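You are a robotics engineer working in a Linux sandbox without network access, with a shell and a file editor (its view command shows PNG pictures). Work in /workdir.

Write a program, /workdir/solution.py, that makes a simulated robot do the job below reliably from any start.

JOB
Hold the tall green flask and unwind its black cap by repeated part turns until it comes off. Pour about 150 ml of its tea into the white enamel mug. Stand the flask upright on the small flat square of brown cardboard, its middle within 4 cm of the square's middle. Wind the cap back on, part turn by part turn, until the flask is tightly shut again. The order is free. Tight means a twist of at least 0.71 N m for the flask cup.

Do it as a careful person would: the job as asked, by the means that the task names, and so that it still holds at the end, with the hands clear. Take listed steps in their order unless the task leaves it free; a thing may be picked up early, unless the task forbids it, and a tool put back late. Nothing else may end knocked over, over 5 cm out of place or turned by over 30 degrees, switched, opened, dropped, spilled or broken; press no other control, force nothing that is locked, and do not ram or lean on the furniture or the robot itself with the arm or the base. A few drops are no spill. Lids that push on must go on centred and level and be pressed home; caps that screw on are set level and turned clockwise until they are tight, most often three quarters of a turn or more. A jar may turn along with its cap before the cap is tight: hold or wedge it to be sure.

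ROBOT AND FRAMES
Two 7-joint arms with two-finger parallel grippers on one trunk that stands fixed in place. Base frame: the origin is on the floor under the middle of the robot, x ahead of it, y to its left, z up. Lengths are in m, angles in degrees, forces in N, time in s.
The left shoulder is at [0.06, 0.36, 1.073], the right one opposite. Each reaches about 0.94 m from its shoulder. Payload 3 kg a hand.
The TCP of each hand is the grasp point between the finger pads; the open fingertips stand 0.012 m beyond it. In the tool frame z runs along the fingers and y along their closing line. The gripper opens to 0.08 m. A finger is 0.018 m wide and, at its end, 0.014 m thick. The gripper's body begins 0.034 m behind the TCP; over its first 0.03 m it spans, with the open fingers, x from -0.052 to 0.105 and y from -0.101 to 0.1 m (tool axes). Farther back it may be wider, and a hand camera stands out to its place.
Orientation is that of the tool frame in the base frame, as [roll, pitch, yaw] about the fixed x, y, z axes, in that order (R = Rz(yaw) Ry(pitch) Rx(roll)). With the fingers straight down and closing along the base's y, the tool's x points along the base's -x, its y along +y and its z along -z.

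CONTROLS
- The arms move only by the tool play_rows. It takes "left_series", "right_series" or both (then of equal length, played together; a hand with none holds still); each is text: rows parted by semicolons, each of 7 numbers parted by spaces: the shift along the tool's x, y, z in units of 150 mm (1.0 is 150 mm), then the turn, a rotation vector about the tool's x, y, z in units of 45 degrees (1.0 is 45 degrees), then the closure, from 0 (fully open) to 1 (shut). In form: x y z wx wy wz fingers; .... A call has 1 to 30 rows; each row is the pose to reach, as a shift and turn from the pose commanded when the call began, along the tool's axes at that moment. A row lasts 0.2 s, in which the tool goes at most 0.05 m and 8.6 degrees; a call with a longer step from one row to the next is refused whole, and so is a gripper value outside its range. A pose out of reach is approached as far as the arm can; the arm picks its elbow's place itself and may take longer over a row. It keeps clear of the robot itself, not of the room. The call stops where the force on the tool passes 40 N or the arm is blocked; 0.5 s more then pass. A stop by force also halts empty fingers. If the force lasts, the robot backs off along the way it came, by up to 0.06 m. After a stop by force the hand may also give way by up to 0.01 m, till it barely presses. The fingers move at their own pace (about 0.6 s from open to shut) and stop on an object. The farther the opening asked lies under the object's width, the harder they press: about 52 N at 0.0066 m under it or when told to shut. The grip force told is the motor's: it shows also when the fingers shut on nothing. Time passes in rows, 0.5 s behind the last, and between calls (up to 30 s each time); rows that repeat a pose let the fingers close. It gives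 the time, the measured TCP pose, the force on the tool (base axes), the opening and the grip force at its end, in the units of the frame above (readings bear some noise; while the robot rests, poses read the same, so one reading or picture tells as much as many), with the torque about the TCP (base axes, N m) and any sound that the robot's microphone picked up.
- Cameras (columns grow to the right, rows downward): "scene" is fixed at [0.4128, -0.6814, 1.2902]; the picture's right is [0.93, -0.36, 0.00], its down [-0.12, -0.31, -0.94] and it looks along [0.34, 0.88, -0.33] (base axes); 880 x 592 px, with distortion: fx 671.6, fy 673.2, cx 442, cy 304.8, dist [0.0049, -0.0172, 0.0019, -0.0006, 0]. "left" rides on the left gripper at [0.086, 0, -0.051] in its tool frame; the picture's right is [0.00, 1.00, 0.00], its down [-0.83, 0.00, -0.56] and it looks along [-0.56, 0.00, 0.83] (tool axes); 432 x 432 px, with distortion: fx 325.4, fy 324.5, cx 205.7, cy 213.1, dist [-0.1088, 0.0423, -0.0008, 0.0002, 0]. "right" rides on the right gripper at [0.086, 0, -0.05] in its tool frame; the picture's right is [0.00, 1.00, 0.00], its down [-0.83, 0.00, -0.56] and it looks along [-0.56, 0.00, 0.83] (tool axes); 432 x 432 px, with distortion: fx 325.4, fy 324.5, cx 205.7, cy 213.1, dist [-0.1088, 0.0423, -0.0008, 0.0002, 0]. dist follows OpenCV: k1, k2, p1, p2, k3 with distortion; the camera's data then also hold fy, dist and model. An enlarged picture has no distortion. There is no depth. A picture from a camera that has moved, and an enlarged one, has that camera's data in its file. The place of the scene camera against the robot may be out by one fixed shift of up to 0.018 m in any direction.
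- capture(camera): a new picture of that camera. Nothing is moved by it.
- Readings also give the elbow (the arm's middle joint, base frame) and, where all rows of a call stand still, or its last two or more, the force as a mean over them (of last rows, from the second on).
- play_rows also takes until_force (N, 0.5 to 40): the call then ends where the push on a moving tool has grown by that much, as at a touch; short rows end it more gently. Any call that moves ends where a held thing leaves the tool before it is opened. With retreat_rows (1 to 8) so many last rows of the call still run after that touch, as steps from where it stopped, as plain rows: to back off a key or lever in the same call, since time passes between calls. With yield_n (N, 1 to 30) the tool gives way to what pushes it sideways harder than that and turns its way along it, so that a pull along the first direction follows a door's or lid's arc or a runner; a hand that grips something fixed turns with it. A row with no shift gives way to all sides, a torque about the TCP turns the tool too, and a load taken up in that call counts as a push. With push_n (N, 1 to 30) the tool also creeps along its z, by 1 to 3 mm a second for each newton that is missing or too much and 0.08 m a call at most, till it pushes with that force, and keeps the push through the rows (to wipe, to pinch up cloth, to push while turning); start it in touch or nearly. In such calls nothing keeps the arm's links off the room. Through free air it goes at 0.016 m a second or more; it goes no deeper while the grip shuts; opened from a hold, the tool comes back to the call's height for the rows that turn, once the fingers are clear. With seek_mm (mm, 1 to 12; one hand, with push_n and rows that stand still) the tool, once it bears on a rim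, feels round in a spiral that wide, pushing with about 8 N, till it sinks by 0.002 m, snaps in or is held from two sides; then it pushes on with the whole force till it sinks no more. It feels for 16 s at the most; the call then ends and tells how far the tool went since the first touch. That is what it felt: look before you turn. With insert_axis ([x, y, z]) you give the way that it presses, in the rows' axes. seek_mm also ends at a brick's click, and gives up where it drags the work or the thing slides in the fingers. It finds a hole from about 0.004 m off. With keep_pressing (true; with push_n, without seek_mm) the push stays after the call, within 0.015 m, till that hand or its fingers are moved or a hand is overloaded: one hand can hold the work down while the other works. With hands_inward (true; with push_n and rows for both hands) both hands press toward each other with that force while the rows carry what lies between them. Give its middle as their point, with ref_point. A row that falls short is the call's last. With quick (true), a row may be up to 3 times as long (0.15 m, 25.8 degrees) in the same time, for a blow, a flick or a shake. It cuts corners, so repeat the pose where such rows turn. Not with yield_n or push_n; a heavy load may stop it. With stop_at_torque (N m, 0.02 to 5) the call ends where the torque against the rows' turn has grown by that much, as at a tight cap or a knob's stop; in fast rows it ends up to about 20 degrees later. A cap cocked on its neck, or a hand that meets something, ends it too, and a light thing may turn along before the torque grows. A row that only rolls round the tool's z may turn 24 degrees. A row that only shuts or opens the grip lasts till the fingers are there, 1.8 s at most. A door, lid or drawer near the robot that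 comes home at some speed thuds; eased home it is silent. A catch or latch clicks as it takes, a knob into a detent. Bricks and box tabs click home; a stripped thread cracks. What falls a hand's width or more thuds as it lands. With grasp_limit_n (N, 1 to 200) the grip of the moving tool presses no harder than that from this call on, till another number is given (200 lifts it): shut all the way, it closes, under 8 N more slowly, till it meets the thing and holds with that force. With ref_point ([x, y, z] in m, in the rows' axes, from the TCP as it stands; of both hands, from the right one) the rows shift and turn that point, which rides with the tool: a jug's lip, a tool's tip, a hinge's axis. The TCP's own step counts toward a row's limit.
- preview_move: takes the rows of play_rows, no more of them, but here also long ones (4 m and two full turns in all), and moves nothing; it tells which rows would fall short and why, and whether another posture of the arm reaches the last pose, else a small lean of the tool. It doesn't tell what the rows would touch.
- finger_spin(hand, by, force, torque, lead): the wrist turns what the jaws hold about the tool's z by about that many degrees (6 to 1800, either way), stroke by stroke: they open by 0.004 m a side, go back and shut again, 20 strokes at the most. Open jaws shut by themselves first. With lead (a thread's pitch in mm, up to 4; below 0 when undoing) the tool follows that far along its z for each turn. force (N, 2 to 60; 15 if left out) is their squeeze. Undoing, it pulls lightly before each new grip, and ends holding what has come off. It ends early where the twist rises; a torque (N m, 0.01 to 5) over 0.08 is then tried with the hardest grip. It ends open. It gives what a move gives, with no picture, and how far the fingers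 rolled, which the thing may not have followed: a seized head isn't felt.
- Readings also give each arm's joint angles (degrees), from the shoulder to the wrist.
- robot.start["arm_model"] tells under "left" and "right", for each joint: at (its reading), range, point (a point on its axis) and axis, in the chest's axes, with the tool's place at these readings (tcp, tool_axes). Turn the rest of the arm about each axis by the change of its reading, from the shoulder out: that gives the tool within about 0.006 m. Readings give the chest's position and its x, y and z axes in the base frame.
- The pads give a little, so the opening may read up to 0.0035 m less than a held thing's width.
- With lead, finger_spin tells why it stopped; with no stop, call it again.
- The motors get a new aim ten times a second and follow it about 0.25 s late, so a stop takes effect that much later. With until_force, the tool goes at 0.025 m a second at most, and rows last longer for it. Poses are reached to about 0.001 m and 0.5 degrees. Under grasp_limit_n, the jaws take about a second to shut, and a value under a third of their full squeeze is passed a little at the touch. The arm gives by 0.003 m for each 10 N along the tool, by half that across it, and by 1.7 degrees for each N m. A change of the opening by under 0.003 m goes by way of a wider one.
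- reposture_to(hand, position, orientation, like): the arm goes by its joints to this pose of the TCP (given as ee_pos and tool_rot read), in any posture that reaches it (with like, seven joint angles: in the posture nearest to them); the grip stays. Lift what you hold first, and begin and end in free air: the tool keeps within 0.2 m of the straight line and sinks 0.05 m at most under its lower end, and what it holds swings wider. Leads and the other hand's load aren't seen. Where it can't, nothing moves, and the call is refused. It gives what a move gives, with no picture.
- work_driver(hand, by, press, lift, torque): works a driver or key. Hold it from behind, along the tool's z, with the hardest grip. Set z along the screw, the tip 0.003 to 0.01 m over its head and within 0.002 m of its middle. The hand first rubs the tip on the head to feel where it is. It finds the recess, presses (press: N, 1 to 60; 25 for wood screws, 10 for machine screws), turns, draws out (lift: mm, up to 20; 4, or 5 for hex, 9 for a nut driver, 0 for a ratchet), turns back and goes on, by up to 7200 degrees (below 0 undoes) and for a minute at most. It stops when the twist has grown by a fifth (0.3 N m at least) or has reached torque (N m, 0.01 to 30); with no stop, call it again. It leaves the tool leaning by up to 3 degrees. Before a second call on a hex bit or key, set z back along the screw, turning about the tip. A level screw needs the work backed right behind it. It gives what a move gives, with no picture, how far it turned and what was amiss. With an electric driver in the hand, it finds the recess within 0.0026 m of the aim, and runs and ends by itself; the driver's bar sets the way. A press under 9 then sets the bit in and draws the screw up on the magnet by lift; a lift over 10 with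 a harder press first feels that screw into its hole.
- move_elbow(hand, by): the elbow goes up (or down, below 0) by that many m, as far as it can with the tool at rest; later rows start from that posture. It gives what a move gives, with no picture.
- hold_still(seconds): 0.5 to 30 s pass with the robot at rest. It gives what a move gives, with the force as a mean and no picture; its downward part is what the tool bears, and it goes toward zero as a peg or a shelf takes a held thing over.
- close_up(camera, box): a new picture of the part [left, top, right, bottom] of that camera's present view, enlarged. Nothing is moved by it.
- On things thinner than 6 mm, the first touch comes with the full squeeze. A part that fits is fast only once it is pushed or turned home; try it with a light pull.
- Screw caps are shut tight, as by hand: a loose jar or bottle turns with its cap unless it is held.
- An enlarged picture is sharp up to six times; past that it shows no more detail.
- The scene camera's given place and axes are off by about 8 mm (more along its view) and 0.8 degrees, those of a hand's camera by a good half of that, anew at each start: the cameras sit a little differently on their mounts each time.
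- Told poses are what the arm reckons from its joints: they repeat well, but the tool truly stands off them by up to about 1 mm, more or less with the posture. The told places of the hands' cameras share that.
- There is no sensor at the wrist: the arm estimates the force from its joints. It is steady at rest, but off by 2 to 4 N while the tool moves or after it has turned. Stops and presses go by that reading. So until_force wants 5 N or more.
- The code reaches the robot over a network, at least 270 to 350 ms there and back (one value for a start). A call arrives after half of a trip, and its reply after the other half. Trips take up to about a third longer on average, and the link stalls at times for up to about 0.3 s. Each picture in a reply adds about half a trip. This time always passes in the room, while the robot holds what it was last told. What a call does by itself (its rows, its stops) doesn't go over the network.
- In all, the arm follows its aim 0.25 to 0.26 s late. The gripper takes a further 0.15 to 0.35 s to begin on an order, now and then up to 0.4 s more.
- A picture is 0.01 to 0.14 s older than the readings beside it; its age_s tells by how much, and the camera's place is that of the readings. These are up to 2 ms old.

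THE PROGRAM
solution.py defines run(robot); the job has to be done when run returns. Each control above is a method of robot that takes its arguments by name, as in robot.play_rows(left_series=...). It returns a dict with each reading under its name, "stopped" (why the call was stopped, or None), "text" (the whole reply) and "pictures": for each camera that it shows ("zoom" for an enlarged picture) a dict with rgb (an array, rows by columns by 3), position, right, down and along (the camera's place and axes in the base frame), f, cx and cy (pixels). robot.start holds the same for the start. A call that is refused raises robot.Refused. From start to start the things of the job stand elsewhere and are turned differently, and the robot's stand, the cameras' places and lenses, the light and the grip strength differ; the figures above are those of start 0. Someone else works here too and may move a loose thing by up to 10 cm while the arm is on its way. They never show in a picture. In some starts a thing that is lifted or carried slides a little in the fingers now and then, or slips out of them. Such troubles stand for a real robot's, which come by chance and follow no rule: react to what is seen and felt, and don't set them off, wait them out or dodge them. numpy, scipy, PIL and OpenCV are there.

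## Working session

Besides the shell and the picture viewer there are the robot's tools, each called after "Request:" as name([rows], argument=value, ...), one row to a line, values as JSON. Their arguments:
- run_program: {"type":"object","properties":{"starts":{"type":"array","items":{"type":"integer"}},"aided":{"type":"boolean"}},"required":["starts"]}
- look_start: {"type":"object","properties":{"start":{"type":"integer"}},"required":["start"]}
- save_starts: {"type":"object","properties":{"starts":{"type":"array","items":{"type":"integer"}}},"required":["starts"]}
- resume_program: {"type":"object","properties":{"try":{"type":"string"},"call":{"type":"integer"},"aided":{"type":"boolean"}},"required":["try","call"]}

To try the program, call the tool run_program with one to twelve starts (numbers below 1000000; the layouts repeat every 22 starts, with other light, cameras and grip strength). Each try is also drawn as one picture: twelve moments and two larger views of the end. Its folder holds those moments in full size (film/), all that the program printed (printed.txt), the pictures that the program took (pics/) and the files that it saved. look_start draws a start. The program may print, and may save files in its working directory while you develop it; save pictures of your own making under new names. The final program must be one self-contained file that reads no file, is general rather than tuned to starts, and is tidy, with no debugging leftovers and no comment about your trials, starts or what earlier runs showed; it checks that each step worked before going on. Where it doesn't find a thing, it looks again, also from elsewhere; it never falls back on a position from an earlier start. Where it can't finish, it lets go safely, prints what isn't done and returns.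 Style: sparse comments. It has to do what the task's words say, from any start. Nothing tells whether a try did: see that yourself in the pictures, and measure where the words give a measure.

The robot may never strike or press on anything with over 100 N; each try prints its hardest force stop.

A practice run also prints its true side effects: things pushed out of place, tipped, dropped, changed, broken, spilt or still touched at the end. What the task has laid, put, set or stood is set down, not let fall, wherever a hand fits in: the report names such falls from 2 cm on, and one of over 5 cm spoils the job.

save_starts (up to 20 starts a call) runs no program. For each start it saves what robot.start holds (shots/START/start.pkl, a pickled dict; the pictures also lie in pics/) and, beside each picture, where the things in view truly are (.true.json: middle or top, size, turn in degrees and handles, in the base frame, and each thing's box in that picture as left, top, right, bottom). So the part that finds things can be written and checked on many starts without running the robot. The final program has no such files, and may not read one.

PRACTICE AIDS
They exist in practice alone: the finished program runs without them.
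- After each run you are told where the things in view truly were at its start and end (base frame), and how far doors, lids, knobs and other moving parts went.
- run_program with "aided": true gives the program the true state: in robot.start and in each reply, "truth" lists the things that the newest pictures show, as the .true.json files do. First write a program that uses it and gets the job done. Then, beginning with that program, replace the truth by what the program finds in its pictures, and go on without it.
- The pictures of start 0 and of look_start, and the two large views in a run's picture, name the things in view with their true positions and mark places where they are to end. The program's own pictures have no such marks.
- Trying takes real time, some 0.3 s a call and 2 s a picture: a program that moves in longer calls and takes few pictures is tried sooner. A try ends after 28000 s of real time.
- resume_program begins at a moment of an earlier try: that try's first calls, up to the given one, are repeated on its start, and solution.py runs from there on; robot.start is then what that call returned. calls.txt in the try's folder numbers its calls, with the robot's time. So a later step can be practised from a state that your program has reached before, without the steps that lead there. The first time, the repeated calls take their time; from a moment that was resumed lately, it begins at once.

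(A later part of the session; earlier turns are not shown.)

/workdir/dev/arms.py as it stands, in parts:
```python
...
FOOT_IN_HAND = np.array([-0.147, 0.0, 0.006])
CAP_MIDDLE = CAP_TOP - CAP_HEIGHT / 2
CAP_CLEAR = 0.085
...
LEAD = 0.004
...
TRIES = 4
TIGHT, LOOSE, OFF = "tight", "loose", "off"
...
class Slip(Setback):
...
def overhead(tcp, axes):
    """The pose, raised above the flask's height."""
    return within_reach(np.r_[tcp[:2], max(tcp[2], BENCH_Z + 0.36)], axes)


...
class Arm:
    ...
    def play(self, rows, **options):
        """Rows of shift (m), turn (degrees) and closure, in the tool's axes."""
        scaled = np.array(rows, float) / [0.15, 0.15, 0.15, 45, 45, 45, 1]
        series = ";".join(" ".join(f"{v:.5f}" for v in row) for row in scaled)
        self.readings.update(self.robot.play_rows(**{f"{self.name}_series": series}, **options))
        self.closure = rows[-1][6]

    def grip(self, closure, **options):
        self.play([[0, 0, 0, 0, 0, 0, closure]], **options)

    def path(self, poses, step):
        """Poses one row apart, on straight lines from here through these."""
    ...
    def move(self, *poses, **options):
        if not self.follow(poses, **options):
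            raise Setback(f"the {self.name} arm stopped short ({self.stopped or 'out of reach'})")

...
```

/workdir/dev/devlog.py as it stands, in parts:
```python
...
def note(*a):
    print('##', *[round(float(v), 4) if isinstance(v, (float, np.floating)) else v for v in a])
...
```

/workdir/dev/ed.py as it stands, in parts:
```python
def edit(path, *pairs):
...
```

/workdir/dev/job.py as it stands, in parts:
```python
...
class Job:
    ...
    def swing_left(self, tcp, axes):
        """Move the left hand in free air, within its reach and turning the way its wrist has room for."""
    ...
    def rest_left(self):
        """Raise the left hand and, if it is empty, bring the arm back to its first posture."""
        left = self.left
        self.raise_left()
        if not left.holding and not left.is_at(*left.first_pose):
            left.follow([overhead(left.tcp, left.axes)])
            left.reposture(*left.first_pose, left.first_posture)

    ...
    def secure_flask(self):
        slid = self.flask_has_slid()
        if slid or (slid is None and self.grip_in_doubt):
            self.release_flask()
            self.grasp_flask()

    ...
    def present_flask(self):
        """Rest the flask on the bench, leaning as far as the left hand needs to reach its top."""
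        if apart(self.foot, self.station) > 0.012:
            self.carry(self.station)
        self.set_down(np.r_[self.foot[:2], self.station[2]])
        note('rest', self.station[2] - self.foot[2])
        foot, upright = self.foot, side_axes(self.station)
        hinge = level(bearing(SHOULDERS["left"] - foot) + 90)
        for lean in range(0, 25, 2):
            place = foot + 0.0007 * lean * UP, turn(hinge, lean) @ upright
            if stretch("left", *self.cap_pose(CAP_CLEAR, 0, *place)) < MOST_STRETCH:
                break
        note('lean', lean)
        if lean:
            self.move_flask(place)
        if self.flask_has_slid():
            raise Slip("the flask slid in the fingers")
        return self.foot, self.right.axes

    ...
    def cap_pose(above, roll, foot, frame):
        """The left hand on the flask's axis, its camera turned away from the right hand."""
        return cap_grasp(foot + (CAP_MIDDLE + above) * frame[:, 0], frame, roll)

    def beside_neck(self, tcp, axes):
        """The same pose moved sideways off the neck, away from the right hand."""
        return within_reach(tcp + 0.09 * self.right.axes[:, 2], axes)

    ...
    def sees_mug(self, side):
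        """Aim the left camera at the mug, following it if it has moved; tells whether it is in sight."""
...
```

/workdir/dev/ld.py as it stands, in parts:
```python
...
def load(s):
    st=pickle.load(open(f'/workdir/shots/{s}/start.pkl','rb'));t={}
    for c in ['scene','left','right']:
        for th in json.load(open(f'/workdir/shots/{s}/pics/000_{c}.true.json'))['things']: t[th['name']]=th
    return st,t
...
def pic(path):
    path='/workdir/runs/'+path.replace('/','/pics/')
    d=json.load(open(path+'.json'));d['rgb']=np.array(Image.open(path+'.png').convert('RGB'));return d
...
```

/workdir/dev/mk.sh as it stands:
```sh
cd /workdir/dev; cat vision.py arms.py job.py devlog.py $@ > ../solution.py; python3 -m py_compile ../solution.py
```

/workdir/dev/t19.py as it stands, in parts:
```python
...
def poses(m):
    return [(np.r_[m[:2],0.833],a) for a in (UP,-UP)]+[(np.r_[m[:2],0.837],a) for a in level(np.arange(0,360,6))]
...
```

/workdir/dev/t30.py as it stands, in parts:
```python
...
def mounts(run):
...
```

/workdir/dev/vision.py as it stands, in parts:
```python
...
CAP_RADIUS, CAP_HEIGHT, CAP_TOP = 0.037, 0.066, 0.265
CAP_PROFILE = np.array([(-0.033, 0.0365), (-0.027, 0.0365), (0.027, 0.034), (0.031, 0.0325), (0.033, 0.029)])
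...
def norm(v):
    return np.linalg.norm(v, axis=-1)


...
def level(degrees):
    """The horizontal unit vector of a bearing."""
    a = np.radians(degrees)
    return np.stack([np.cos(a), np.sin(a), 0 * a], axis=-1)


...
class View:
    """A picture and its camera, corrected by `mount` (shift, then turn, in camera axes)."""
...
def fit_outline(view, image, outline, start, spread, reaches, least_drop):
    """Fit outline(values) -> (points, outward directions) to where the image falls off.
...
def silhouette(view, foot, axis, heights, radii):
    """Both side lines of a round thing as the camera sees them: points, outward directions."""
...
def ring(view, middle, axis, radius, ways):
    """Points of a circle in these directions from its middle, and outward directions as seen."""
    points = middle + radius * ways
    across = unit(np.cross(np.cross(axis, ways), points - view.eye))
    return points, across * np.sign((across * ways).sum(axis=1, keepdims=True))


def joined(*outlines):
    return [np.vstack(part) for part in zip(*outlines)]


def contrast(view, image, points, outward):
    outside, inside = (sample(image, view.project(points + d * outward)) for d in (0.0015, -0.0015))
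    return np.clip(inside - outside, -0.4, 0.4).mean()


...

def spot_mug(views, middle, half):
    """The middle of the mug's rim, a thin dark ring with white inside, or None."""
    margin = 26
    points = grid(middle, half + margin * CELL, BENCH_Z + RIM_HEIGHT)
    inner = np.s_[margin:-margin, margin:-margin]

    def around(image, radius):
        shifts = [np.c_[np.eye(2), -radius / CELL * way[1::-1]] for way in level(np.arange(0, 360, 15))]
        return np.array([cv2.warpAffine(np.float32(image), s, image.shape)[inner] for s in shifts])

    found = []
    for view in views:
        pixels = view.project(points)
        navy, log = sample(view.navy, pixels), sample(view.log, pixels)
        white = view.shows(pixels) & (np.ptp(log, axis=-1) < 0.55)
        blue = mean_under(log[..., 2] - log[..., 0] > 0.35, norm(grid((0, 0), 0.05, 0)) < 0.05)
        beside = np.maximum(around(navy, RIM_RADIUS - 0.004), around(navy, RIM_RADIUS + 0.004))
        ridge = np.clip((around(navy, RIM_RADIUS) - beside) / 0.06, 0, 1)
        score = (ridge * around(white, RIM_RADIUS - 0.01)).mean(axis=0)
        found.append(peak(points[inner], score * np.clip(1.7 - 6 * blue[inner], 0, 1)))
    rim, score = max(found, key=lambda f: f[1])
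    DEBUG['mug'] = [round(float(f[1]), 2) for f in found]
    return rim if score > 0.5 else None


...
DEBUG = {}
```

View /workdir/pics/a.png

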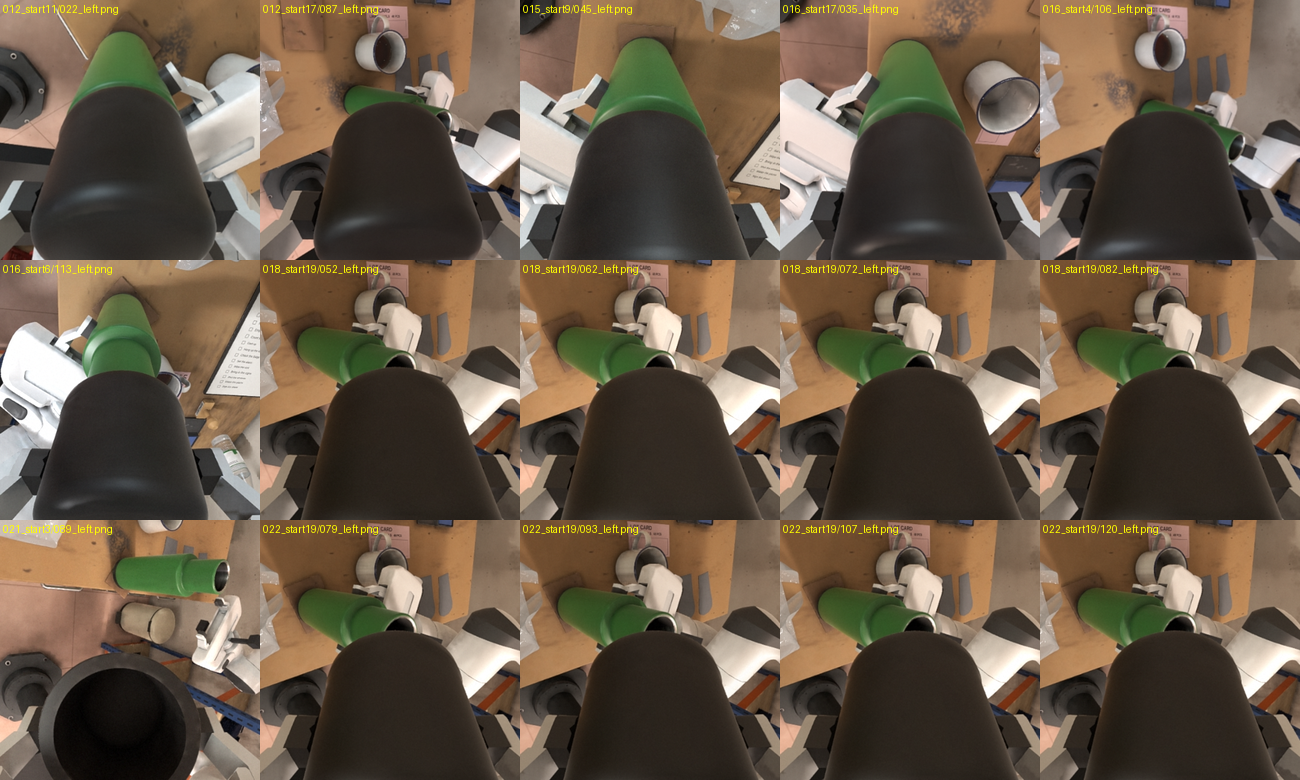

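```bash
cd /workdir/dev; cat ed.py; cat > hc.py <<'E'
from vision import *
def fit_held_cap(view, tcp, axes):
    """The middle of the cap that is held from its closed end, in the tool frame, or None."""
    axis, ways = -axes[:, 2], level(np.arange(-50, 51, 4)) @ axes.T
    heights = np.linspace(-0.026, 0.022, 16)

    def outline(v):
        middle = tcp + axes @ v
        return joined(silhouette(view, middle, axis, heights, np.interp(heights, *CAP_PROFILE.T)),
                      ring(view, middle - CAP_HEIGHT / 2 * axis, axis, CAP_PROFILE[0, 1], ways))

    image = -view.log.max(axis=2)
    start = max(((x, 0, z) for x in np.arange(-0.02, 0.021, 0.002) for z in np.arange(0, 0.045, 0.003)),
                key=lambda v: contrast(view, image, *outline(v)))
    middle, share = fit_outline(view, image, outline, start, 0.005, (10, 5, 3), 0.2)
    return middle, share, contrast(view, image, *outline(middle))
E
cat > t40.py <<'E'
from hc import *
from ld import *
from t30 import mounts
import time,sys
M={}
for run,n,tcp,axes,v in pickle.load(open('heldcaps.pkl','rb')):
    if run[-7:]=='start19' and run in M: continue
    if len(sys.argv)>1 and not run.startswith(sys.argv[1]): continue
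    if run not in M: M[run]=mounts(run)['left'][0]
    view=View(pic(f'{run}/{n}'),M[run]);t=time.time()
    m,s,c=fit_held_cap(view,tcp,axes)
    print(run,n[:3],np.round(v),'err',(m*1000-v).round(1),round(s,2),round(float(c),2),round(time.time()-t,2))
E
python3 t40.py
```

```text
def edit(path, *pairs):
    s=open('/workdir/dev/'+path).read()
    for a,b in pairs:
        if isinstance(a,tuple):
            assert s.count(a[0])==1,(path,a,s.count(a[0]))
            i=s.index(a[0]); j=s.index(a[1],i+1); s=s[:i]+b+s[j:]
        else:
            assert s.count(a)==1,(path,a,s.count(a))
            s=s.replace(a,b)
    open('/workdir/dev/'+path,'w').write(s)
012_start11 022 [ 2. -0. 13.] err [ 1.4 -0.7 -1.1] 0.71 0.27 0.1
012_start11 039 [ 0.  0. 14.] err [ 2.9 -1.1  0.4] 0.74 0.33 0.11
012_start17 019 [ 2. -0. 13.] err [0.7 0.3 4.1] 0.59 0.16 0.1
012_start17 039 [ 2.  1. 13.] err [ 2.2 -1.1 -1.9] 0.84 0.29 0.11
012_start17 087 [ 2.  0. 13.] err [ 2.7 -2.6 -2. ] 0.67 0.17 0.11
012_start17 094 [ 2.  1. 12.] err [ 2.2 -1.5 -0.7] 0.83 0.27 0.11
015_start0 043 [-1. -0.  4.] err [1.9 0.4 1.7] 0.47 0.16 0.11
015_start17 036 [-2.  0.  6.] err [ 2.  -0.1  1.6] 0.45 0.16 0.09
015_start9 045 [ 2. -0.  6.] err [ 0.4 -0.8  1. ] 0.79 0.27 0.09
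016_start11 039 [-0.  0.  5.] err [ 2.  -0.6  1. ] 0.74 0.25 0.14
016_start11 112 [-2. -0.  5.] err [ 1.8 -0.4  0. ] 0.72 0.26 0.11
016_start11 114 [-1.  0.  5.] err [ 2.7 -0.7 -1. ] 0.76 0.24 0.13
016_start17 035 [-1. -0.  6.] err [1.  0.2 2.4] 0.47 0.16 0.11
016_start17 098 [-0.  0. 11.] err [ 1.4 -2.   1.2] 0.59 0.12 0.13
016_start17 101 [-1. -0. 10.] err [ 2.3 -0.3 -0.7] 0.66 0.2 0.12
016_start4 044 [-2. -0.  6.] err [1.  0.8 0.9] 0.62 0.2 0.11
016_start4 106 [-2. -0.  6.] err [1.8 0.5 1. ] 0.47 0.13 0.11
016_start4 109 [-2.  0.  6.] err [ 1.   0.3 -0.5] 0.71 0.23 0.12
016_start6 040 [-0. -0.  6.] err [1.7 0.4 0.5] 0.6 0.2 0.12
016_start6 111 [ 0. -0.  6.] err [ 2.4  0.6 -2.9] 0.66 0.19 0.12
016_start6 113 [0. 0. 6.] err [0.6 0.4 0.7] 0.62 0.18 0.11
018_start19 046 [ 2. -0.  4.] err [ 0.1 -0.3  1.5] 0.55 0.16 0.12
021_start0 076 [-10.   0.  16.] err [  5.7  -0.5 -21.5] 0.51 0.27 0.12
021_start0 085 [-11.   0.  16.] err [  5.9  -0.5 -20.8] 0.53 0.27 0.12
021_start3 077 [-9. -0. 18.] err [ -8.4  -1.2 -21.5] 0.59 0.29 0.11
021_start3 089 [-10.  -1.  17.] err [ -9.8  -0.8 -18.2] 0.52 0.3 0.12
021_start6 120 [-34.  -0.  -0.] err [14.3  0.4 24.8] 0.26 0.06 0.1
021_start6 131 [-34.  -0.  -0.] err [51.3 -0.3 -9.1] 0.24 0.14 0.13
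022_start19 077 [-0. -0.  5.] err [0.7 0.3 0.4] 0.62 0.13 0.12
027_start19 058 [0. 0. 4.] err [0.3 0.2 0.6] 0.55 0.09 0.12
043_start6003 058 [-0.  1. 11.] err [ 1.  -0.7 -0. ] 0.55 0.08 0.11
```

```bash
cd /workdir/dev; mkdir -p bak047; cp vision.py arms.py job.py bak047/; sed -n '/    def uncap/,/    def tighten/p' job.py; grep -n "self.seat\|self.slant" job.py
```

```text
    def uncap(self):
        left, right = self.left, self.right
        self.secure_flask()
        if self.cap == TIGHT:
            self.choose_station()
            self.grip_cap(SWING)
            self.cap = LOOSE
            left.play(rolls(0, -12, 3, 1) + rolls(-12, -2 * SWING, 18, 1, LEAD))
        else:
            self.grip_cap(-SWING)
        for _ in range(12):
            if left.stopped:
                raise Setback("the cap jams")
            seat = left.tcp
            left.play([[0, 0, -0.005, 0, 0, 0, 1]] * 2)
            note('pull', (seat - left.tcp) @ left.axes[:, 2])
            if (seat - left.tcp) @ left.axes[:, 2] > 0.0033:
                break
            left.play([[0, 0, 0.005, 0, 0, 0, 1], [0, 0, 0.005, 0, 0, 0, 0]]
                      + rolls(0, 2 * SWING, 20, 0, shift=0.005) + [[0, 0, 0.005, 0, 0, 2 * SWING, 1]]
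                      + rolls(2 * SWING, 0, 20, 1, LEAD, shift=0.005))
        else:
            raise Setback("the cap does not come off")
        tcp, axes = (seat - right.tcp) @ right.axes, right.axes.T @ left.axes
        clear = seat + (CAP_CLEAR - LEAD) * right.axes[:, 0], left.axes
        if not left.follow([clear], until_force=15) and left.holding:
            left.follow([(seat, left.axes)], until_force=15)
            raise Setback("the cap does not come clear of the neck")
        self.cap, self.slant = OFF, 0
        self.flask_has_slid()
        self.seat = tcp - self.foot_in_hand, axes
        note('seat', self.seat[0])
        if left.holding:
            left.follow([self.beside_neck(*clear)], step=0.02)

    def seat_cap(self):
        """Lower the cap over the neck, feeling for the way in if it meets the rim."""
        left = self.left
        self.secure_flask()
        foot, frame = self.present_flask()
        seat, axes, axis = foot + frame @ self.seat[0], frame @ self.seat[1], frame[:, 0]
        clear = seat + (CAP_CLEAR - LEAD) * axis, axes
        if self.slant:
            self.swing_left(*overhead(clear[0] + 0.1 * (axis - axes[:, 2]), axes))
        else:
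            self.swing_left(*self.beside_neck(*clear))
        left.move(clear, step=0.02)
        left.move(clear)
        for width in (6, 10, 0):
            left.follow([(left.tcp - ((left.tcp - seat) @ axis + 0.003) * axis, axes)], step=0.004, until_force=8)
            note('seated', (left.tcp - seat) @ axis)
            if not left.holding:
                raise Slip("the cap slipped out")
            if (left.tcp - seat) @ axis < 0.036:
                break
            if not width:
                left.move(clear)
                raise Setback("the cap does not go over the neck")
            left.play([[0, 0, 0, 0, 0, 0, 1]] * 5, push_n=6, seek_mm=width, insert_axis=(-axis @ axes).tolist())
        self.cap = LOOSE
        left.grip(0)
        if self.slant:
            self.rest_left()

    def tighten(self):
11:        self.cap, self.seat, self.slant = TIGHT, None, 0
27:            self.seat_cap: self.cap == OFF and self.left.holding and abs(self.slant) <= 90,
308:        self.cap, self.slant = OFF, 0
310:        self.seat = tcp - self.foot_in_hand, axes
311:        note('seat', self.seat[0])
320:        seat, axes, axis = foot + frame @ self.seat[0], frame @ self.seat[1], frame[:, 0]
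322:        if self.slant:
341:        if self.slant:
445:        tcp, axes, self.slant = self.plan_grasp(middle, axis)
446:        note('grasp', self.slant, np.degrees(np.arccos(-axes[2, 2])), heading(axes))
462:        tcp, axes = cap_grasp([CAP_MIDDLE + LEAD, 0, 0], np.eye(3), 160 if self.slant > 0 else -25, self.slant)
463:        self.seat = tcp + axes @ short, axes
474:        rests = lying if abs(self.slant) > 40 else [(UP, CAP_HEIGHT / 2)]
475:        poses = (cap_grasp(place + height * UP, frame_about(unit(axis)), roll, self.slant)
```

```bash
cd /workdir/dev; python3 - <<'E'
from ed import edit
edit('vision.py',('def spot_mug(','''def fit_held_cap(view, tcp, axes):
    """The middle of the cap, held from its closed end, in the tool frame; or None."""
    axis, ways = -axes[:, 2], level(np.arange(-50, 51, 4)) @ axes.T
    heights = np.linspace(-0.026, 0.014, 14)

    def outline(v):
        middle = tcp + axes @ v
        return joined(silhouette(view, middle, axis, heights, np.interp(heights, *CAP_PROFILE.T)),
                      ring(view, middle - CAP_HEIGHT / 2 * axis, axis, CAP_RADIUS, ways))

    image = -view.log.max(axis=2)
    start = max(((x, 0, z) for x in np.arange(-0.02, 0.021, 0.002) for z in np.arange(0, 0.045, 0.003)),
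                key=lambda v: contrast(view, image, *outline(v)))
    middle, share = fit_outline(view, image, outline, start, 0.005, (10, 5, 3), 0.2)
    DEBUG['heldcap'] = (middle * 1000).round(1), round(share, 2)
    return middle if share > 0.35 else None


def spot_mug('''))
edit('arms.py',('CAP_MIDDLE =','CAP_IN_HAND = np.array([0.0, 0.0, 0.007])\nCAP_MIDDLE ='))
edit('job.py',
('self.cap, self.seat, self.slant = TIGHT, None, 0','self.cap, self.seat, self.slant, self.cap_slide = TIGHT, None, 0, np.zeros(3)'),
('self.cap_pose(CAP_CLEAR, 0, *place)) < MOST','self.cap_pose(CAP_CLEAR + self.cap_slide[2], 0, *place)) < MOST'),
('    def uncap(self):','''    def over_seat(self, above):
        """The left hand with the cap, as it now sits in the fingers, this far above its seat on the neck."""
        (tcp, axes), frame = self.seat, self.right.axes
        return self.foot + frame @ (tcp - axes @ self.cap_slide + [above, 0, 0]), frame @ axes

    def cap_has_slid(self):
        left = self.left
        middle = fit_held_cap(left.view(), left.tcp, left.axes) if left.holding and not self.slant else None
        note('heldcap', *DEBUG.pop('heldcap', ()))
        if middle is not None:
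            slide = middle * [1, 0, 1] - CAP_IN_HAND
            self.cap_slide = slide * (norm(slide) > 0.01)
        return self.cap_slide.any()

    def secure_cap(self):
        """A cap that has slid in the fingers goes back on the neck, to be gripped anew."""
        if self.cap_has_slid() and self.left.holding and self.failures[self.uncap] < TRIES / 2:
            self.lower_cap()
            raise Slip("the cap slid in the fingers")

    def uncap(self):'''),
('''        if left.holding:
            left.follow([self.beside_neck(*clear)], step=0.02)
''','''        self.secure_cap()
        if left.holding:
            clear = self.over_seat(CAP_CLEAR - LEAD)
            left.follow([clear, self.beside_neck(*clear)], step=0.02)
            self.secure_cap()
'''),
(('''        """Lower the cap over the neck, feeling''','''        for width in (6, 10, 0):'''),
'''        self.secure_flask()
        axis = self.present_flask()[1][:, 0]
        tcp, axes = self.over_seat(CAP_CLEAR - LEAD)
        if self.slant:
            self.swing_left(*overhead(tcp + 0.1 * (axis - axes[:, 2]), axes))
        else:
            self.swing_left(*self.beside_neck(tcp, axes))
        self.cap_has_slid()
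        self.lower_cap()

    def lower_cap(self):
        """Bring the cap over the neck and lower it, feeling for the way in if it meets the rim."""
        left, axis = self.left, self.right.axes[:, 0]
        (seat, axes), clear = self.over_seat(0), self.over_seat(CAP_CLEAR - LEAD)
        left.move((left.tcp + max((clear[0] - left.tcp) @ axis, 0) * axis, axes), clear, step=0.02)
        left.move(clear)
'''),
('''        self.cap = LOOSE
        left.grip(0)
        if self.slant:''','''        self.cap, self.cap_slide = LOOSE, np.zeros(3)
        left.grip(0)
        if self.slant:'''),
('''        self.rest_left()
        view, neck =''','''        self.cap_slide = np.zeros(3)
        self.rest_left()
        view, neck ='''),
)
E
cat > x7.py <<'E'


# practice only: grip the cap shallow, and let the program learn of it at a chosen check
_init = Job.__init__
def _patched(self, robot):
    _init(self, robot)
    left = self.left
    k = int(abs(robot.start['left_ee_pos'][0]) * 1e4 + abs(robot.start['right_ee_pos'][1]) * 1e4)
    rng = np.random.default_rng(k)
    mode, dz, dx = int(rng.integers(1, 4)), rng.uniform(0.015, 0.033), rng.choice([0, 0, 0.008, -0.008])
    note('FORCED', mode, dx, dz)
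    st = dict(todo=True, n=0)
    follow, secure, seat_cap = left.follow, self.secure_cap, self.pour
    def f(poses, **o):
        if st['todo'] and o.get('until_force') == 15 and self.cap == LOOSE:
            st['todo'] = False
            left.play([[0, 0, 0.004, 0, 0, 0, 1], [0, 0, 0.004, 0, 0, 0, 0], [-dx, 0, 0.004 - dz, 0, 0, 0, 0]]
                      + [[-dx, 0, 0.004 - dz, 0, 0, 0, 0]] * 3 + [[-dx, 0, 0.004 - dz, 0, 0, 0, 1]])
            tcp, axes = poses[0]
            return follow([(tcp - dx * axes[:, 0], axes)] + [(tcp - max(dz - 0.018, 0) * axes[:, 2] - s * dx * axes[:, 0], axes) for s in (1, 0) if dx], **o)
        return follow(poses, **o)
    def s():
        st['n'] += 1
        if st['n'] < mode:
            self.cap_has_slid()
            return
        if st['n'] == mode == 2:
            left.move((left.tcp + dz * left.axes[:, 2], left.axes))
        secure()
    def pour():
        self.sees_mug(25); self.cap_has_slid()
        self.poured, self.cap_slide = 150, np.zeros(3)
    left.follow, self.secure_cap, self.pour = f, s, pour
Job.__init__ = _patched
E
grep -n "DEBUG =" *.py | head -3; sh mk.sh x7.py; python3 - <<'E'
import sys; sys.path.insert(0,'/workdir/dev')
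from ld import *
for s in range(40):
    try: st,_=load(s)
    except Exception: continue
    k=int(abs(st['left_ee_pos'][0])*1e4+abs(st['right_ee_pos'][1])*1e4);rng=np.random.default_rng(k)
    print((s,int(rng.integers(1,4)),round(rng.uniform(15,33)),int(rng.choice([0,0,8,-8]))),end=' ')
E
```

```text
vision.py:461:DEBUG = {}
vision_v1.py:344:DEBUG = {}
(0, 2, 18, -8) (1, 3, 19, 0) (2, 2, 16, -8) (3, 3, 19, 0) (4, 1, 22, 0) (5, 1, 26, -8) (6, 3, 16, 0) (7, 2, 22, 0) (8, 2, 29, 0) (9, 1, 29, 0) (10, 1, 27, 8) (11, 3, 23, 0) (12, 2, 21, 8) (13, 1, 31, 0) (14, 2, 24, 0) (15, 1, 26, 8) (16, 3, 23, 0) (17, 2, 19, -8) (18, 3, 30, 0) (19, 1, 25, 0) (20, 2, 25, 0) (21, 2, 28, 0) (22, 3, 19, 8) (23, 3, 30, 8) (24, 1, 24, 0) (25, 2, 31, -8) (26, 3, 30, 0) (27, 3, 27, 0) (28, 2, 32, 0) (29, 1, 28, -8) (30, 1, 23, 0) (31, 1, 17, 8) (32, 3, 33, 0) (33, 3, 21, -8) (34, 3, 31, 0) (35, 1, 18, -8) (36, 2, 19, 0) (37, 3, 27, 0) (38, 1, 26, -8) (39, 1, 30, -8) 
```

Request:
run_program(starts=[5,13,10,17,28,11,23,32], aided=true)

```text
start 5: the program ran to its end; ended at 209 s after 115 calls; force stops 0; side effects: none; picture: runs/049_start5/film.png
truly, at the start (base frame, m): vacuum flask middle [0.749, -0.032, 0.926], turned -79.0 degrees; enamel mug middle [0.763, -0.185, 0.841], turned 0.0 degrees; cardboard scrap middle [0.624, -0.145, 0.802], turned 42.0 degrees; flask cup middle [0.749, -0.032, 1.032], turned -80.0 degrees; grey tongue panel middle [0.649, -0.29, 0.801], its own corners [[0.72, -0.316, 0.801], [0.72, -0.264, 0.801], [0.591, -0.256, 0.801], [0.591, -0.324, 0.801]], 100% lying open; grey tongue panel middle [0.65, -0.385, 0.801], its own corners [[0.722, -0.404, 0.801], [0.717, -0.352, 0.801], [0.588, -0.358, 0.801], [0.595, -0.425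, 0.801]], 100% lying open; grey tongue panel middle [0.65, -0.48, 0.801], its own corners [[0.724, -0.491, 0.801], [0.713, -0.44, 0.801], [0.585, -0.46, 0.801], [0.599, -0.525, 0.801]], 100% lying open; lot card middle [0.81, -0.25, 0.8], turned -90.0 degrees
truly, at the end (base frame, m): vacuum flask middle [0.625, -0.144, 0.93], turned -73.0 degrees; enamel mug middle [0.763, -0.185, 0.841], turned 0.0 degrees; cardboard scrap middle [0.63, -0.15, 0.802], turned 42.0 degrees; flask cup middle [0.625, -0.144, 1.036], turned -34.0 degrees; grey tongue panel middle [0.649, -0.29, 0.801], its own corners [[0.72, -0.316, 0.801], [0.72, -0.264, 0.801], [0.591, -0.256, 0.801], [0.591, -0.324, 0.801]], 100% lying open; grey tongue panel middle [0.65, -0.385, 0.801], its own corners [[0.722, -0.404, 0.801], [0.717, -0.352, 0.801], [0.588, -0.358, 0.801], [0.595, -0.425, 0.801]], 100% lying open; lot card middle [0.81, -0.25, 0.8], turned -90.0 degrees; kitchen scale tare button middle [0.624, 0.275, 0.819], slid to -0.0 (shut 0.0, open 0.002); open plastic bag middle [0.727, 0.117, 0.824]; right top drawer middle [0.735, -0.43, 0.664], slid to 0.0 (shut 0.0, open 0.33); rubber stamp middle [0.93, -0.295, 0.839], turned -90.0 degrees; ink pad middle [0.91, -0.41, 0.808], turned 0.0 degrees; kitchen scale middle [0.71, 0.33, 0.809], turned -90.0 degrees
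truly, parts that move: middle top drawer slides from 0 (shut) to 330 (open) mm: 0 at the start, 0 to 0 on the way, 0 at the end; right top drawer slides from 0 (shut) to 330 (open) mm: 0 at the start, 0 to 0 on the way, 0 at the end; kitchen scale tare button slides from 0 (shut) to 2 (open) mm: -0 at the start, -0 to -0 on the way, -0 at the end

start 13: the program ran to its end; ended at 218 s after 116 calls; force stops 0; side effects: none; picture: runs/049_start13/film.png
truly, at the start (base frame, m): vacuum flask middle [0.812, 0.014, 0.926], turned 161.0 degrees; enamel mug middle [0.813, -0.135, 0.841], turned 0.0 degrees; cardboard scrap middle [0.652, -0.106, 0.802], turned -2.0 degrees; flask cup middle [0.812, 0.014, 1.032], turned 161.0 degrees; grey tongue panel middle [0.699, -0.24, 0.801], its own corners [[0.77, -0.266, 0.801], [0.77, -0.214, 0.801], [0.641, -0.206, 0.801], [0.641, -0.274, 0.801]], 100% lying open; grey tongue panel middle [0.7, -0.335, 0.801], its own corners [[0.772, -0.354, 0.801], [0.767, -0.302, 0.801], [0.638, -0.308, 0.801], [0.645, -0.375, 0.801]], 100% lying open; grey tongue panel middle [0.7, -0.43, 0.801], its own corners [[0.774, -0.441, 0.801], [0.763, -0.39, 0.801], [0.635, -0.41, 0.801], [0.649, -0.475, 0.801]], 100% lying open
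truly, at the end (base frame, m): vacuum flask middle [0.646, -0.103, 0.93], turned 162.0 degrees; enamel mug middle [0.813, -0.135, 0.841], turned 0.0 degrees; cardboard scrap middle [0.654, -0.103, 0.802], turned -2.0 degrees; flask cup middle [0.646, -0.103, 1.036], turned -152.0 degrees; grey tongue panel middle [0.699, -0.24, 0.801], its own corners [[0.77, -0.266, 0.801], [0.77, -0.214, 0.801], [0.641, -0.206, 0.801], [0.641, -0.274, 0.801]], 100% lying open; grey tongue panel middle [0.7, -0.335, 0.801], its own corners [[0.772, -0.354, 0.801], [0.767, -0.302, 0.801], [0.638, -0.308, 0.801], [0.645, -0.375, 0.801]], 100% lying open; grey tongue panel middle [0.7, -0.43, 0.801], its own corners [[0.774, -0.441, 0.801], [0.763, -0.39, 0.801], [0.635, -0.41, 0.801], [0.649, -0.475, 0.801]], 100% lying open; lot card middle [0.86, -0.2, 0.8], turned -90.0 degrees; kitchen scale tare button middle [0.674, 0.325, 0.819], slid to -0.0 (shut 0.0, open 0.002); open plastic bag middle [0.777, 0.167, 0.824]; right top drawer middle [0.785, -0.38, 0.664], slid to 0.0 (shut 0.0, open 0.33); rubber stamp middle [0.98, -0.245, 0.839], turned -90.0 degrees
truly, parts that move: middle top drawer slides from 0 (shut) to 330 (open) mm: 0 at the start, 0 to 0 on the way, 0 at the end; right top drawer slides from 0 (shut) to 330 (open) mm: 0 at the start, 0 to 0 on the way, 0 at the end; kitchen scale tare button slides from 0 (shut) to 2 (open) mm: -0 at the start, -0 to -0 on the way, -0 at the end

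start 10: the program ran to its end; ended at 303 s after 180 calls; force stops 0; side effects: flask/cap on the floor; picture: runs/049_start10/film.png
truly, at the start (base frame, m): vacuum flask middle [0.779, -0.022, 0.926], turned -38.0 degrees; enamel mug middle [0.813, -0.135, 0.841], turned 0.0 degrees; cardboard scrap middle [0.654, -0.049, 0.802], turned -16.0 degrees; flask cup middle [0.779, -0.022, 1.032], turned -38.0 degrees; kitchen scale tare button middle [0.674, 0.325, 0.819], slid to -0.0 (shut 0.0, open 0.002)
truly, at the end (base frame, m): vacuum flask middle [0.655, -0.055, 0.93], turned -37.0 degrees; enamel mug middle [0.813, -0.135, 0.841], turned 0.0 degrees; cardboard scrap middle [0.658, -0.042, 0.802], turned -15.0 degrees; grey tongue panel middle [0.7, -0.24, 0.801], its own corners [[0.77, -0.266, 0.801], [0.77, -0.214, 0.801], [0.641, -0.206, 0.801], [0.641, -0.273, 0.801]], 100% lying open; grey tongue panel middle [0.699, -0.335, 0.801], its own corners [[0.772, -0.354, 0.801], [0.767, -0.302, 0.801], [0.638, -0.308, 0.801], [0.645, -0.375, 0.801]], 100% lying open; grey tongue panel middle [0.7, -0.43, 0.801], its own corners [[0.774, -0.441, 0.801], [0.763, -0.39, 0.801], [0.635, -0.41, 0.801], [0.649, -0.475, 0.801]], 100% lying open; lot card middle [0.86, -0.2, 0.8], turned -90.0 degrees; kitchen scale tare button middle [0.674, 0.325, 0.819], slid to -0.0 (shut 0.0, open 0.002); open plastic bag middle [0.777, 0.167, 0.824]; right top drawer middle [0.785, -0.38, 0.664], slid to 0.0 (shut 0.0, open 0.33); middle top drawer middle [0.784, 0.04, 0.664], slid to 0.0 (shut 0.0, open 0.33)
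truly, parts that move: kitchen scale tare button slides from 0 (shut) to 2 (open) mm: -0 at the start, -0 to -0 on the way, -0 at the end; middle top drawer slides from 0 (shut) to 330 (open) mm: 0 at the start, 0 to 0 on the way, 0 at the end; right top drawer slides from 0 (shut) to 330 (open) mm: 0 at the start, 0 to 0 on the way, 0 at the end

start 17: the program ran to its end; ended at 220 s after 122 calls; force stops 0; side effects: none; picture: runs/049_start17/film.png
truly, at the start (base frame, m): vacuum flask middle [0.661, -0.12, 0.926], turned 168.0 degrees; enamel mug middle [0.813, -0.135, 0.841], turned 0.0 degrees; cardboard scrap middle [0.87, 0.007, 0.802], turned 171.0 degrees; flask cup middle [0.661, -0.12, 1.032], turned 168.0 degrees
truly, at the end (base frame, m): vacuum flask middle [0.866, -0.003, 0.93], turned 157.0 degrees; enamel mug middle [0.813, -0.135, 0.841], turned 0.0 degrees; cardboard scrap middle [0.87, 0.007, 0.802], turned 171.0 degrees; flask cup middle [0.866, -0.003, 1.036], turned -159.0 degrees; lot card middle [0.86, -0.2, 0.8], turned -90.0 degrees; grey tongue panel middle [0.699, -0.24, 0.801], its own corners [[0.77, -0.266, 0.801], [0.77, -0.214, 0.801], [0.641, -0.206, 0.801], [0.641, -0.274, 0.801]], 100% lying open; rubber stamp middle [0.98, -0.245, 0.839], turned -90.0 degrees; grey tongue panel middle [0.7, -0.335, 0.801], its own corners [[0.772, -0.354, 0.801], [0.767, -0.302, 0.801], [0.638, -0.308, 0.801], [0.645, -0.375, 0.801]], 100% lying open; open plastic bag middle [0.777, 0.167, 0.824]; kitchen scale tare button middle [0.674, 0.325, 0.819], slid to -0.0 (shut 0.0, open 0.002); clipboard middle [1.07, -0.04, 0.809], turned 0.0 degrees; kitchen scale middle [0.76, 0.38, 0.809], turned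 -90.0 degrees; ink pad middle [0.96, -0.36, 0.808], turned 0.0 degrees; grey tongue panel middle [0.7, -0.43, 0.801], its own corners [[0.774, -0.441, 0.801], [0.763, -0.39, 0.801], [0.635, -0.41, 0.801], [0.649, -0.475, 0.801]], 100% lying open; green tray middle [1.04, 0.39, 0.835], turned 0.0 degrees; lid middle [1.12, -0.4, 1.01], turned 0.0 degrees
truly, parts that move: right top drawer slides from 0 (shut) to 330 (open) mm: 0 at the start, 0 to 0 on the way, 0 at the end; middle top drawer slides from 0 (shut) to 330 (open) mm: 0 at the start, 0 to 0 on the way, 0 at the end; kitchen scale tare button slides from 0 (shut) to 2 (open) mm: -0 at the start, -0 to -0 on the way, -0 at the end

start 28: the program ran to its end; ended at 224 s after 118 calls; force stops 0; side effects: none; picture: runs/049_start28/film.png
truly, at the start (base frame, m): vacuum flask middle [0.9, -0.005, 0.926], turned 133.0 degrees; enamel mug middle [0.863, -0.135, 0.841], turned 0.0 degrees; cardboard scrap middle [0.771, -0.019, 0.802], turned 145.0 degrees
truly, at the end (base frame, m): vacuum flask middle [0.77, -0.02, 0.93], turned 137.0 degrees; enamel mug middle [0.863, -0.135, 0.841], turned 0.0 degrees; cardboard scrap middle [0.775, -0.017, 0.802], turned 144.0 degrees; flask cup middle [0.77, -0.02, 1.036], turned -179.0 degrees; grey tongue panel middle [0.749, -0.24, 0.801], its own corners [[0.82, -0.266, 0.801], [0.82, -0.214, 0.801], [0.691, -0.206, 0.801], [0.691, -0.274, 0.801]], 100% lying open; grey tongue panel middle [0.75, -0.335, 0.801], its own corners [[0.822, -0.354, 0.801], [0.817, -0.302, 0.801], [0.688, -0.308, 0.801], [0.695, -0.375, 0.801]], 100% lying open; lot card middle [0.91, -0.2, 0.8], turned -90.0 degrees; grey tongue panel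 middle [0.75, -0.43, 0.801], its own corners [[0.824, -0.441, 0.801], [0.813, -0.39, 0.801], [0.685, -0.41, 0.801], [0.699, -0.475, 0.801]], 100% lying open; kitchen scale tare button middle [0.724, 0.325, 0.819], slid to -0.0 (shut 0.0, open 0.002); open plastic bag middle [0.827, 0.167, 0.824]; middle top drawer middle [0.834, 0.04, 0.664], slid to 0.0 (shut 0.0, open 0.33); kitchen scale middle [0.81, 0.38, 0.809], turned -90.0 degrees; ink pad middle [1.01, -0.36, 0.808], turned 0.0 degrees
truly, parts that move: middle top drawer slides from 0 (shut) to 330 (open) mm: 0 at the start, 0 to 0 on the way, 0 at the end; right top drawer slides from 0 (shut) to 330 (open) mm: 0 at the start, 0 to 0 on the way, 0 at the end; kitchen scale tare button slides from 0 (shut) to 2 (open) mm: -0 at the start, -0 to -0 on the way, -0 at the end

start 11: the program ran to its end; ended at 190 s after 104 calls; force stops 0; side effects: none; picture: runs/049_start11/film.png
truly, at the start (base frame, m): vacuum flask middle [0.557, -0.5, 0.926], turned 99.0 degrees; enamel mug middle [0.48, -0.599, 0.841], turned -45.0 degrees; cardboard scrap middle [0.448, -0.393, 0.802], turned 156.0 degrees; flask cup middle [0.557, -0.5, 1.032], turned 99.0 degrees
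truly, at the end (base frame, m): vacuum flask middle [0.445, -0.395, 0.93], turned 134.0 degrees; enamel mug middle [0.48, -0.599, 0.841], turned -45.0 degrees; cardboard scrap middle [0.449, -0.394, 0.802], turned 155.0 degrees; flask cup middle [0.445, -0.395, 1.036], turned -176.0 degrees; grey tongue panel middle [0.325, -0.593, 0.801], its own corners [[0.357, -0.662, 0.801], [0.393, -0.625, 0.801], [0.307, -0.528, 0.801], [0.26, -0.576, 0.801]], 100% lying open; grey tongue panel middle [0.258, -0.661, 0.801], its own corners [[0.296, -0.725, 0.801], [0.329, -0.685, 0.801], [0.233, -0.598, 0.801], [0.191, -0.65, 0.801]], 100% lying open; lot card middle [0.467, -0.679, 0.8], turned -135.0 degrees; grey tongue panel middle [0.191, -0.728, 0.801], its own corners [[0.236, -0.788, 0.801], [0.264, -0.745, 0.801], [0.16, -0.668, 0.801], [0.123, -0.724, 0.801]], 100% lying open; rubber stamp middle [0.52, -0.795, 0.839], turned -135.0 degrees; open plastic bag middle [0.667, -0.36, 0.824]; middle top drawer middle [0.583, -0.455, 0.664], slid to 0.0 (shut 0.0, open 0.33); ink pad middle [0.424, -0.863, 0.808], turned -45.0 degrees; right top drawer middle [0.287, -0.753, 0.664], slid to 0.0 (shut 0.0, open 0.33)
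truly, parts that move: middle top drawer slides from 0 (shut) to 330 (open) mm: 0 at the start, 0 to 0 on the way, 0 at the end; kitchen scale tare button slides from 0 (shut) to 2 (open) mm: -0 at the start, -0 to -0 on the way, -0 at the end; right top drawer slides from 0 (shut) to 330 (open) mm: 0 at the start, 0 to 0 on the way, 0 at the end

start 23: the program ran to its end; ended at 168 s after 93 calls; force stops 0; side effects: none; picture: runs/049_start23/film.png
truly, at the start (base frame, m): vacuum flask middle [0.633, -0.114, 0.926], turned 175.0 degrees; enamel mug middle [0.813, -0.135, 0.841], turned 0.0 degrees; cardboard scrap middle [0.858, -0.018, 0.802], turned 8.0 degrees; flask cup middle [0.633, -0.114, 1.032], turned 175.0 degrees; open plastic bag middle [0.777, 0.167, 0.824]; kitchen scale tare button middle [0.674, 0.325, 0.819], slid to -0.0 (shut 0.0, open 0.002)
truly, at the end (base frame, m): vacuum flask middle [0.862, -0.016, 0.93], turned 172.0 degrees; enamel mug middle [0.813, -0.135, 0.841], turned 0.0 degrees; cardboard scrap middle [0.859, -0.018, 0.802], turned 7.0 degrees; flask cup middle [0.862, -0.016, 1.036], turned -139.0 degrees; lot card middle [0.86, -0.2, 0.8], turned -90.0 degrees; grey tongue panel middle [0.699, -0.24, 0.801], its own corners [[0.77, -0.266, 0.801], [0.77, -0.214, 0.801], [0.641, -0.206, 0.801], [0.641, -0.274, 0.801]], 100% lying open; grey tongue panel middle [0.7, -0.335, 0.801], its own corners [[0.772, -0.354, 0.801], [0.767, -0.302, 0.801], [0.638, -0.308, 0.801], [0.645, -0.375, 0.801]], 100% lying open; rubber stamp middle [0.98, -0.245, 0.839], turned -90.0 degrees; open plastic bag middle [0.777, 0.167, 0.824]; grey tongue panel middle [0.7, -0.43, 0.801], its own corners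 [[0.774, -0.441, 0.801], [0.763, -0.39, 0.801], [0.635, -0.41, 0.801], [0.649, -0.475, 0.801]], 100% lying open; ink pad middle [0.96, -0.36, 0.808], turned 0.0 degrees; kitchen scale middle [0.76, 0.38, 0.809], turned -90.0 degrees; clipboard middle [1.07, -0.04, 0.809], turned 0.0 degrees; lid middle [1.12, -0.4, 1.01], turned 0.0 degrees
truly, parts that move: kitchen scale tare button slides from 0 (shut) to 2 (open) mm: -0 at the start, -0 to -0 on the way, -0 at the end; right top drawer slides from 0 (shut) to 330 (open) mm: 0 at the start, 0 to 0 on the way, 0 at the end; middle top drawer slides from 0 (shut) to 330 (open) mm: 0 at the start, 0 to 0 on the way, 0 at the end

start 32: the program ran to its end; ended at 206 s after 101 calls; force stops 1, the hardest at 45 N; side effects: none; picture: runs/049_start32/film.png
truly, at the start (base frame, m): vacuum flask middle [0.779, -0.022, 0.926], turned -38.0 degrees; enamel mug middle [0.813, -0.135, 0.841], turned 0.0 degrees; cardboard scrap middle [0.654, -0.049, 0.802], turned -16.0 degrees; flask cup middle [0.779, -0.022, 1.032], turned -38.0 degrees; kitchen scale tare button middle [0.674, 0.325, 0.819], slid to -0.0 (shut 0.0, open 0.002); open plastic bag middle [0.777, 0.167, 0.824]
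truly, at the end (base frame, m): vacuum flask middle [0.658, -0.046, 0.93], turned -40.0 degrees; enamel mug middle [0.813, -0.135, 0.841], turned 0.0 degrees; cardboard scrap middle [0.656, -0.048, 0.802], turned -18.0 degrees; flask cup middle [0.658, -0.046, 1.036], turned 5.0 degrees; grey tongue panel middle [0.699, -0.24, 0.801], its own corners [[0.77, -0.266, 0.801], [0.77, -0.214, 0.801], [0.641, -0.206, 0.801], [0.641, -0.274, 0.801]], 100% lying open; grey tongue panel middle [0.7, -0.335, 0.801], its own corners [[0.772, -0.354, 0.801], [0.767, -0.302, 0.801], [0.638, -0.308, 0.801], [0.645, -0.375, 0.801]], 100% lying open; grey tongue panel middle [0.7, -0.43, 0.801], its own corners [[0.774, -0.441, 0.801], [0.763, -0.39, 0.801], [0.635, -0.41, 0.801], [0.649, -0.475, 0.801]], 100% lying open; lot card middle [0.86, -0.2, 0.8], turned -90.0 degrees; kitchen scale tare button middle [0.674, 0.325, 0.819], slid to -0.0 (shut 0.0, open 0.002); open plastic bag middle [0.777, 0.167, 0.824]; right top drawer middle [0.785, -0.38, 0.664], slid to 0.0 (shut 0.0, open 0.33); middle top drawer middle [0.784, 0.04, 0.664], slid to 0.0 (shut 0.0, open 0.33)
truly, parts that move: kitchen scale tare button slides from 0 (shut) to 2 (open) mm: -0 at the start, -0 to -0 on the way, -0 at the end; middle top drawer slides from 0 (shut) to 330 (open) mm: 0 at the start, 0 to 0 on the way, 0 at the end; right top drawer slides from 0 (shut) to 330 (open) mm: 0 at the start, 0 to 0 on the way, 0 at the end
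```

```bash
cd /workdir; cat > dev/t41.py <<'E'
import glob,re,sys
import numpy as np
for f in sorted(glob.glob(f'/workdir/runs/{sys.argv[1]}*/printed.txt')):
    out=[f.split('/')[3]];tr=None
    for l in open(f):
        if 'TRUE flask cup' in l and 'inhand' in l: tr=np.array([float(v) for v in l.split('inhand')[1].strip(' []\n').split()])
        if l.startswith('## FORCED'): out.append(l[10:].strip())
        if l.startswith('## heldcap'):
            m=re.search(r'\[(.*)\] (.*)',l)
            if m and tr is not None:
                v=np.array(m[1].split(),float);out.append('(%.0f,%.0f)e(%.0f,%.0f)s%s'%(tr[0],tr[2],v[0]-tr[0],v[2]-tr[2],m[2][1:]))
            else: out.append(l[10:].strip() or '-')
        if l.startswith('## seated'): out.append('seated%.0f'%(1000*float(l.split()[2])))
        if l.startswith('## SETBACK'): out.append('<'+l[11:60].strip()+'>')
        if re.match('Not done|Traceback|\w*Error|The mug',l): out.append(l.strip()[:60].replace('The mug holds about',''))
    print(*out)
E
python3 dev/t41.py 049
```

```text
049_start10 1 0.008 0.0273 <uncap the cap does not come clear of the neck> - <fetch_cap the cap is not to be seen> <fetch_cap the cap is not to be seen> <fetch_cap the cap is not to be seen> <fetch_cap the cap is not to be seen> - Not done: the flask is not tightly shut.
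049_start11 3 0.0 0.0232 <uncap the flask slid in the fingers> (-0,31)e(1,-1)s.89 (0,38)e(1,0)s.78 (0,38)e(0,-1)s.78 (-0,39)e(2,-1)s.78 seated50 seated-1
049_start13 1 0.0 0.0313 (-0,39)e(2,-0)s.91 seated50 seated-1 <uncap the cap slid in the fingers> (-0,6)e(2,-1)s.67 (-0,6)e(2,-1)s.67 (-0,5)e(4,-4)s.61 (0,6)e(3,-4)s.61 seated-0
049_start17 2 -0.008 0.0188 (-7,26)e(1,1)s.96 (-7,26)e(0,4)s.69 seated-3 <uncap the cap slid in the fingers> (0,7)e(2,-0)s.56 (0,6)e(1,1)s.56 (0,6)e(1,1)s.67 (-0,6)e(1,1)s.54 seated-0
049_start23 3 0.008 0.0298 (8,39)e(2,-1)s.83 (8,39)e(2,-1)s.89 (8,39)e(2,-3)s.83 (8,38)e(2,-2)s.87 seated2
049_start28 2 0.0 0.0316 (-0,39)e(0,0)s.91 (-1,40)e(0,-0)s.87 seated0 <uncap the cap slid in the fingers> (1,7)e(-0,0)s.61 (1,7)e(-0,0)s.76 (1,8)e(2,-1)s.67 (2,7)e(-0,0)s.78 seated49 seated-2
049_start32 3 0.0 0.0328 (1,41)e(1,-1)s.83 (2,40)e(0,-1)s.91 (0,40)e(2,-1)s.89 (1,41)e(1,-0)s.85 seated49 seated0 <tighten the left arm stopped short (stopped in ro>
049_start5 1 -0.008 0.0261 (-7,34)e(4,-3)s.89 seated52 seated4 <uncap the cap slid in the fingers> (0,5)e(2,-1)s.65 (-0,5)e(2,0)s.65 (-1,6)e(4,-3)s.56 (-1,6)e(2,0)s.74 seated-1/workdir/dev/t41.py:15: SyntaxWarning: invalid escape sequence '\w'
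  if re.match('Not done|Traceback|\w*Error|The mug',l): out.append(l.strip()[:60].replace('The mug holds about',''))
```

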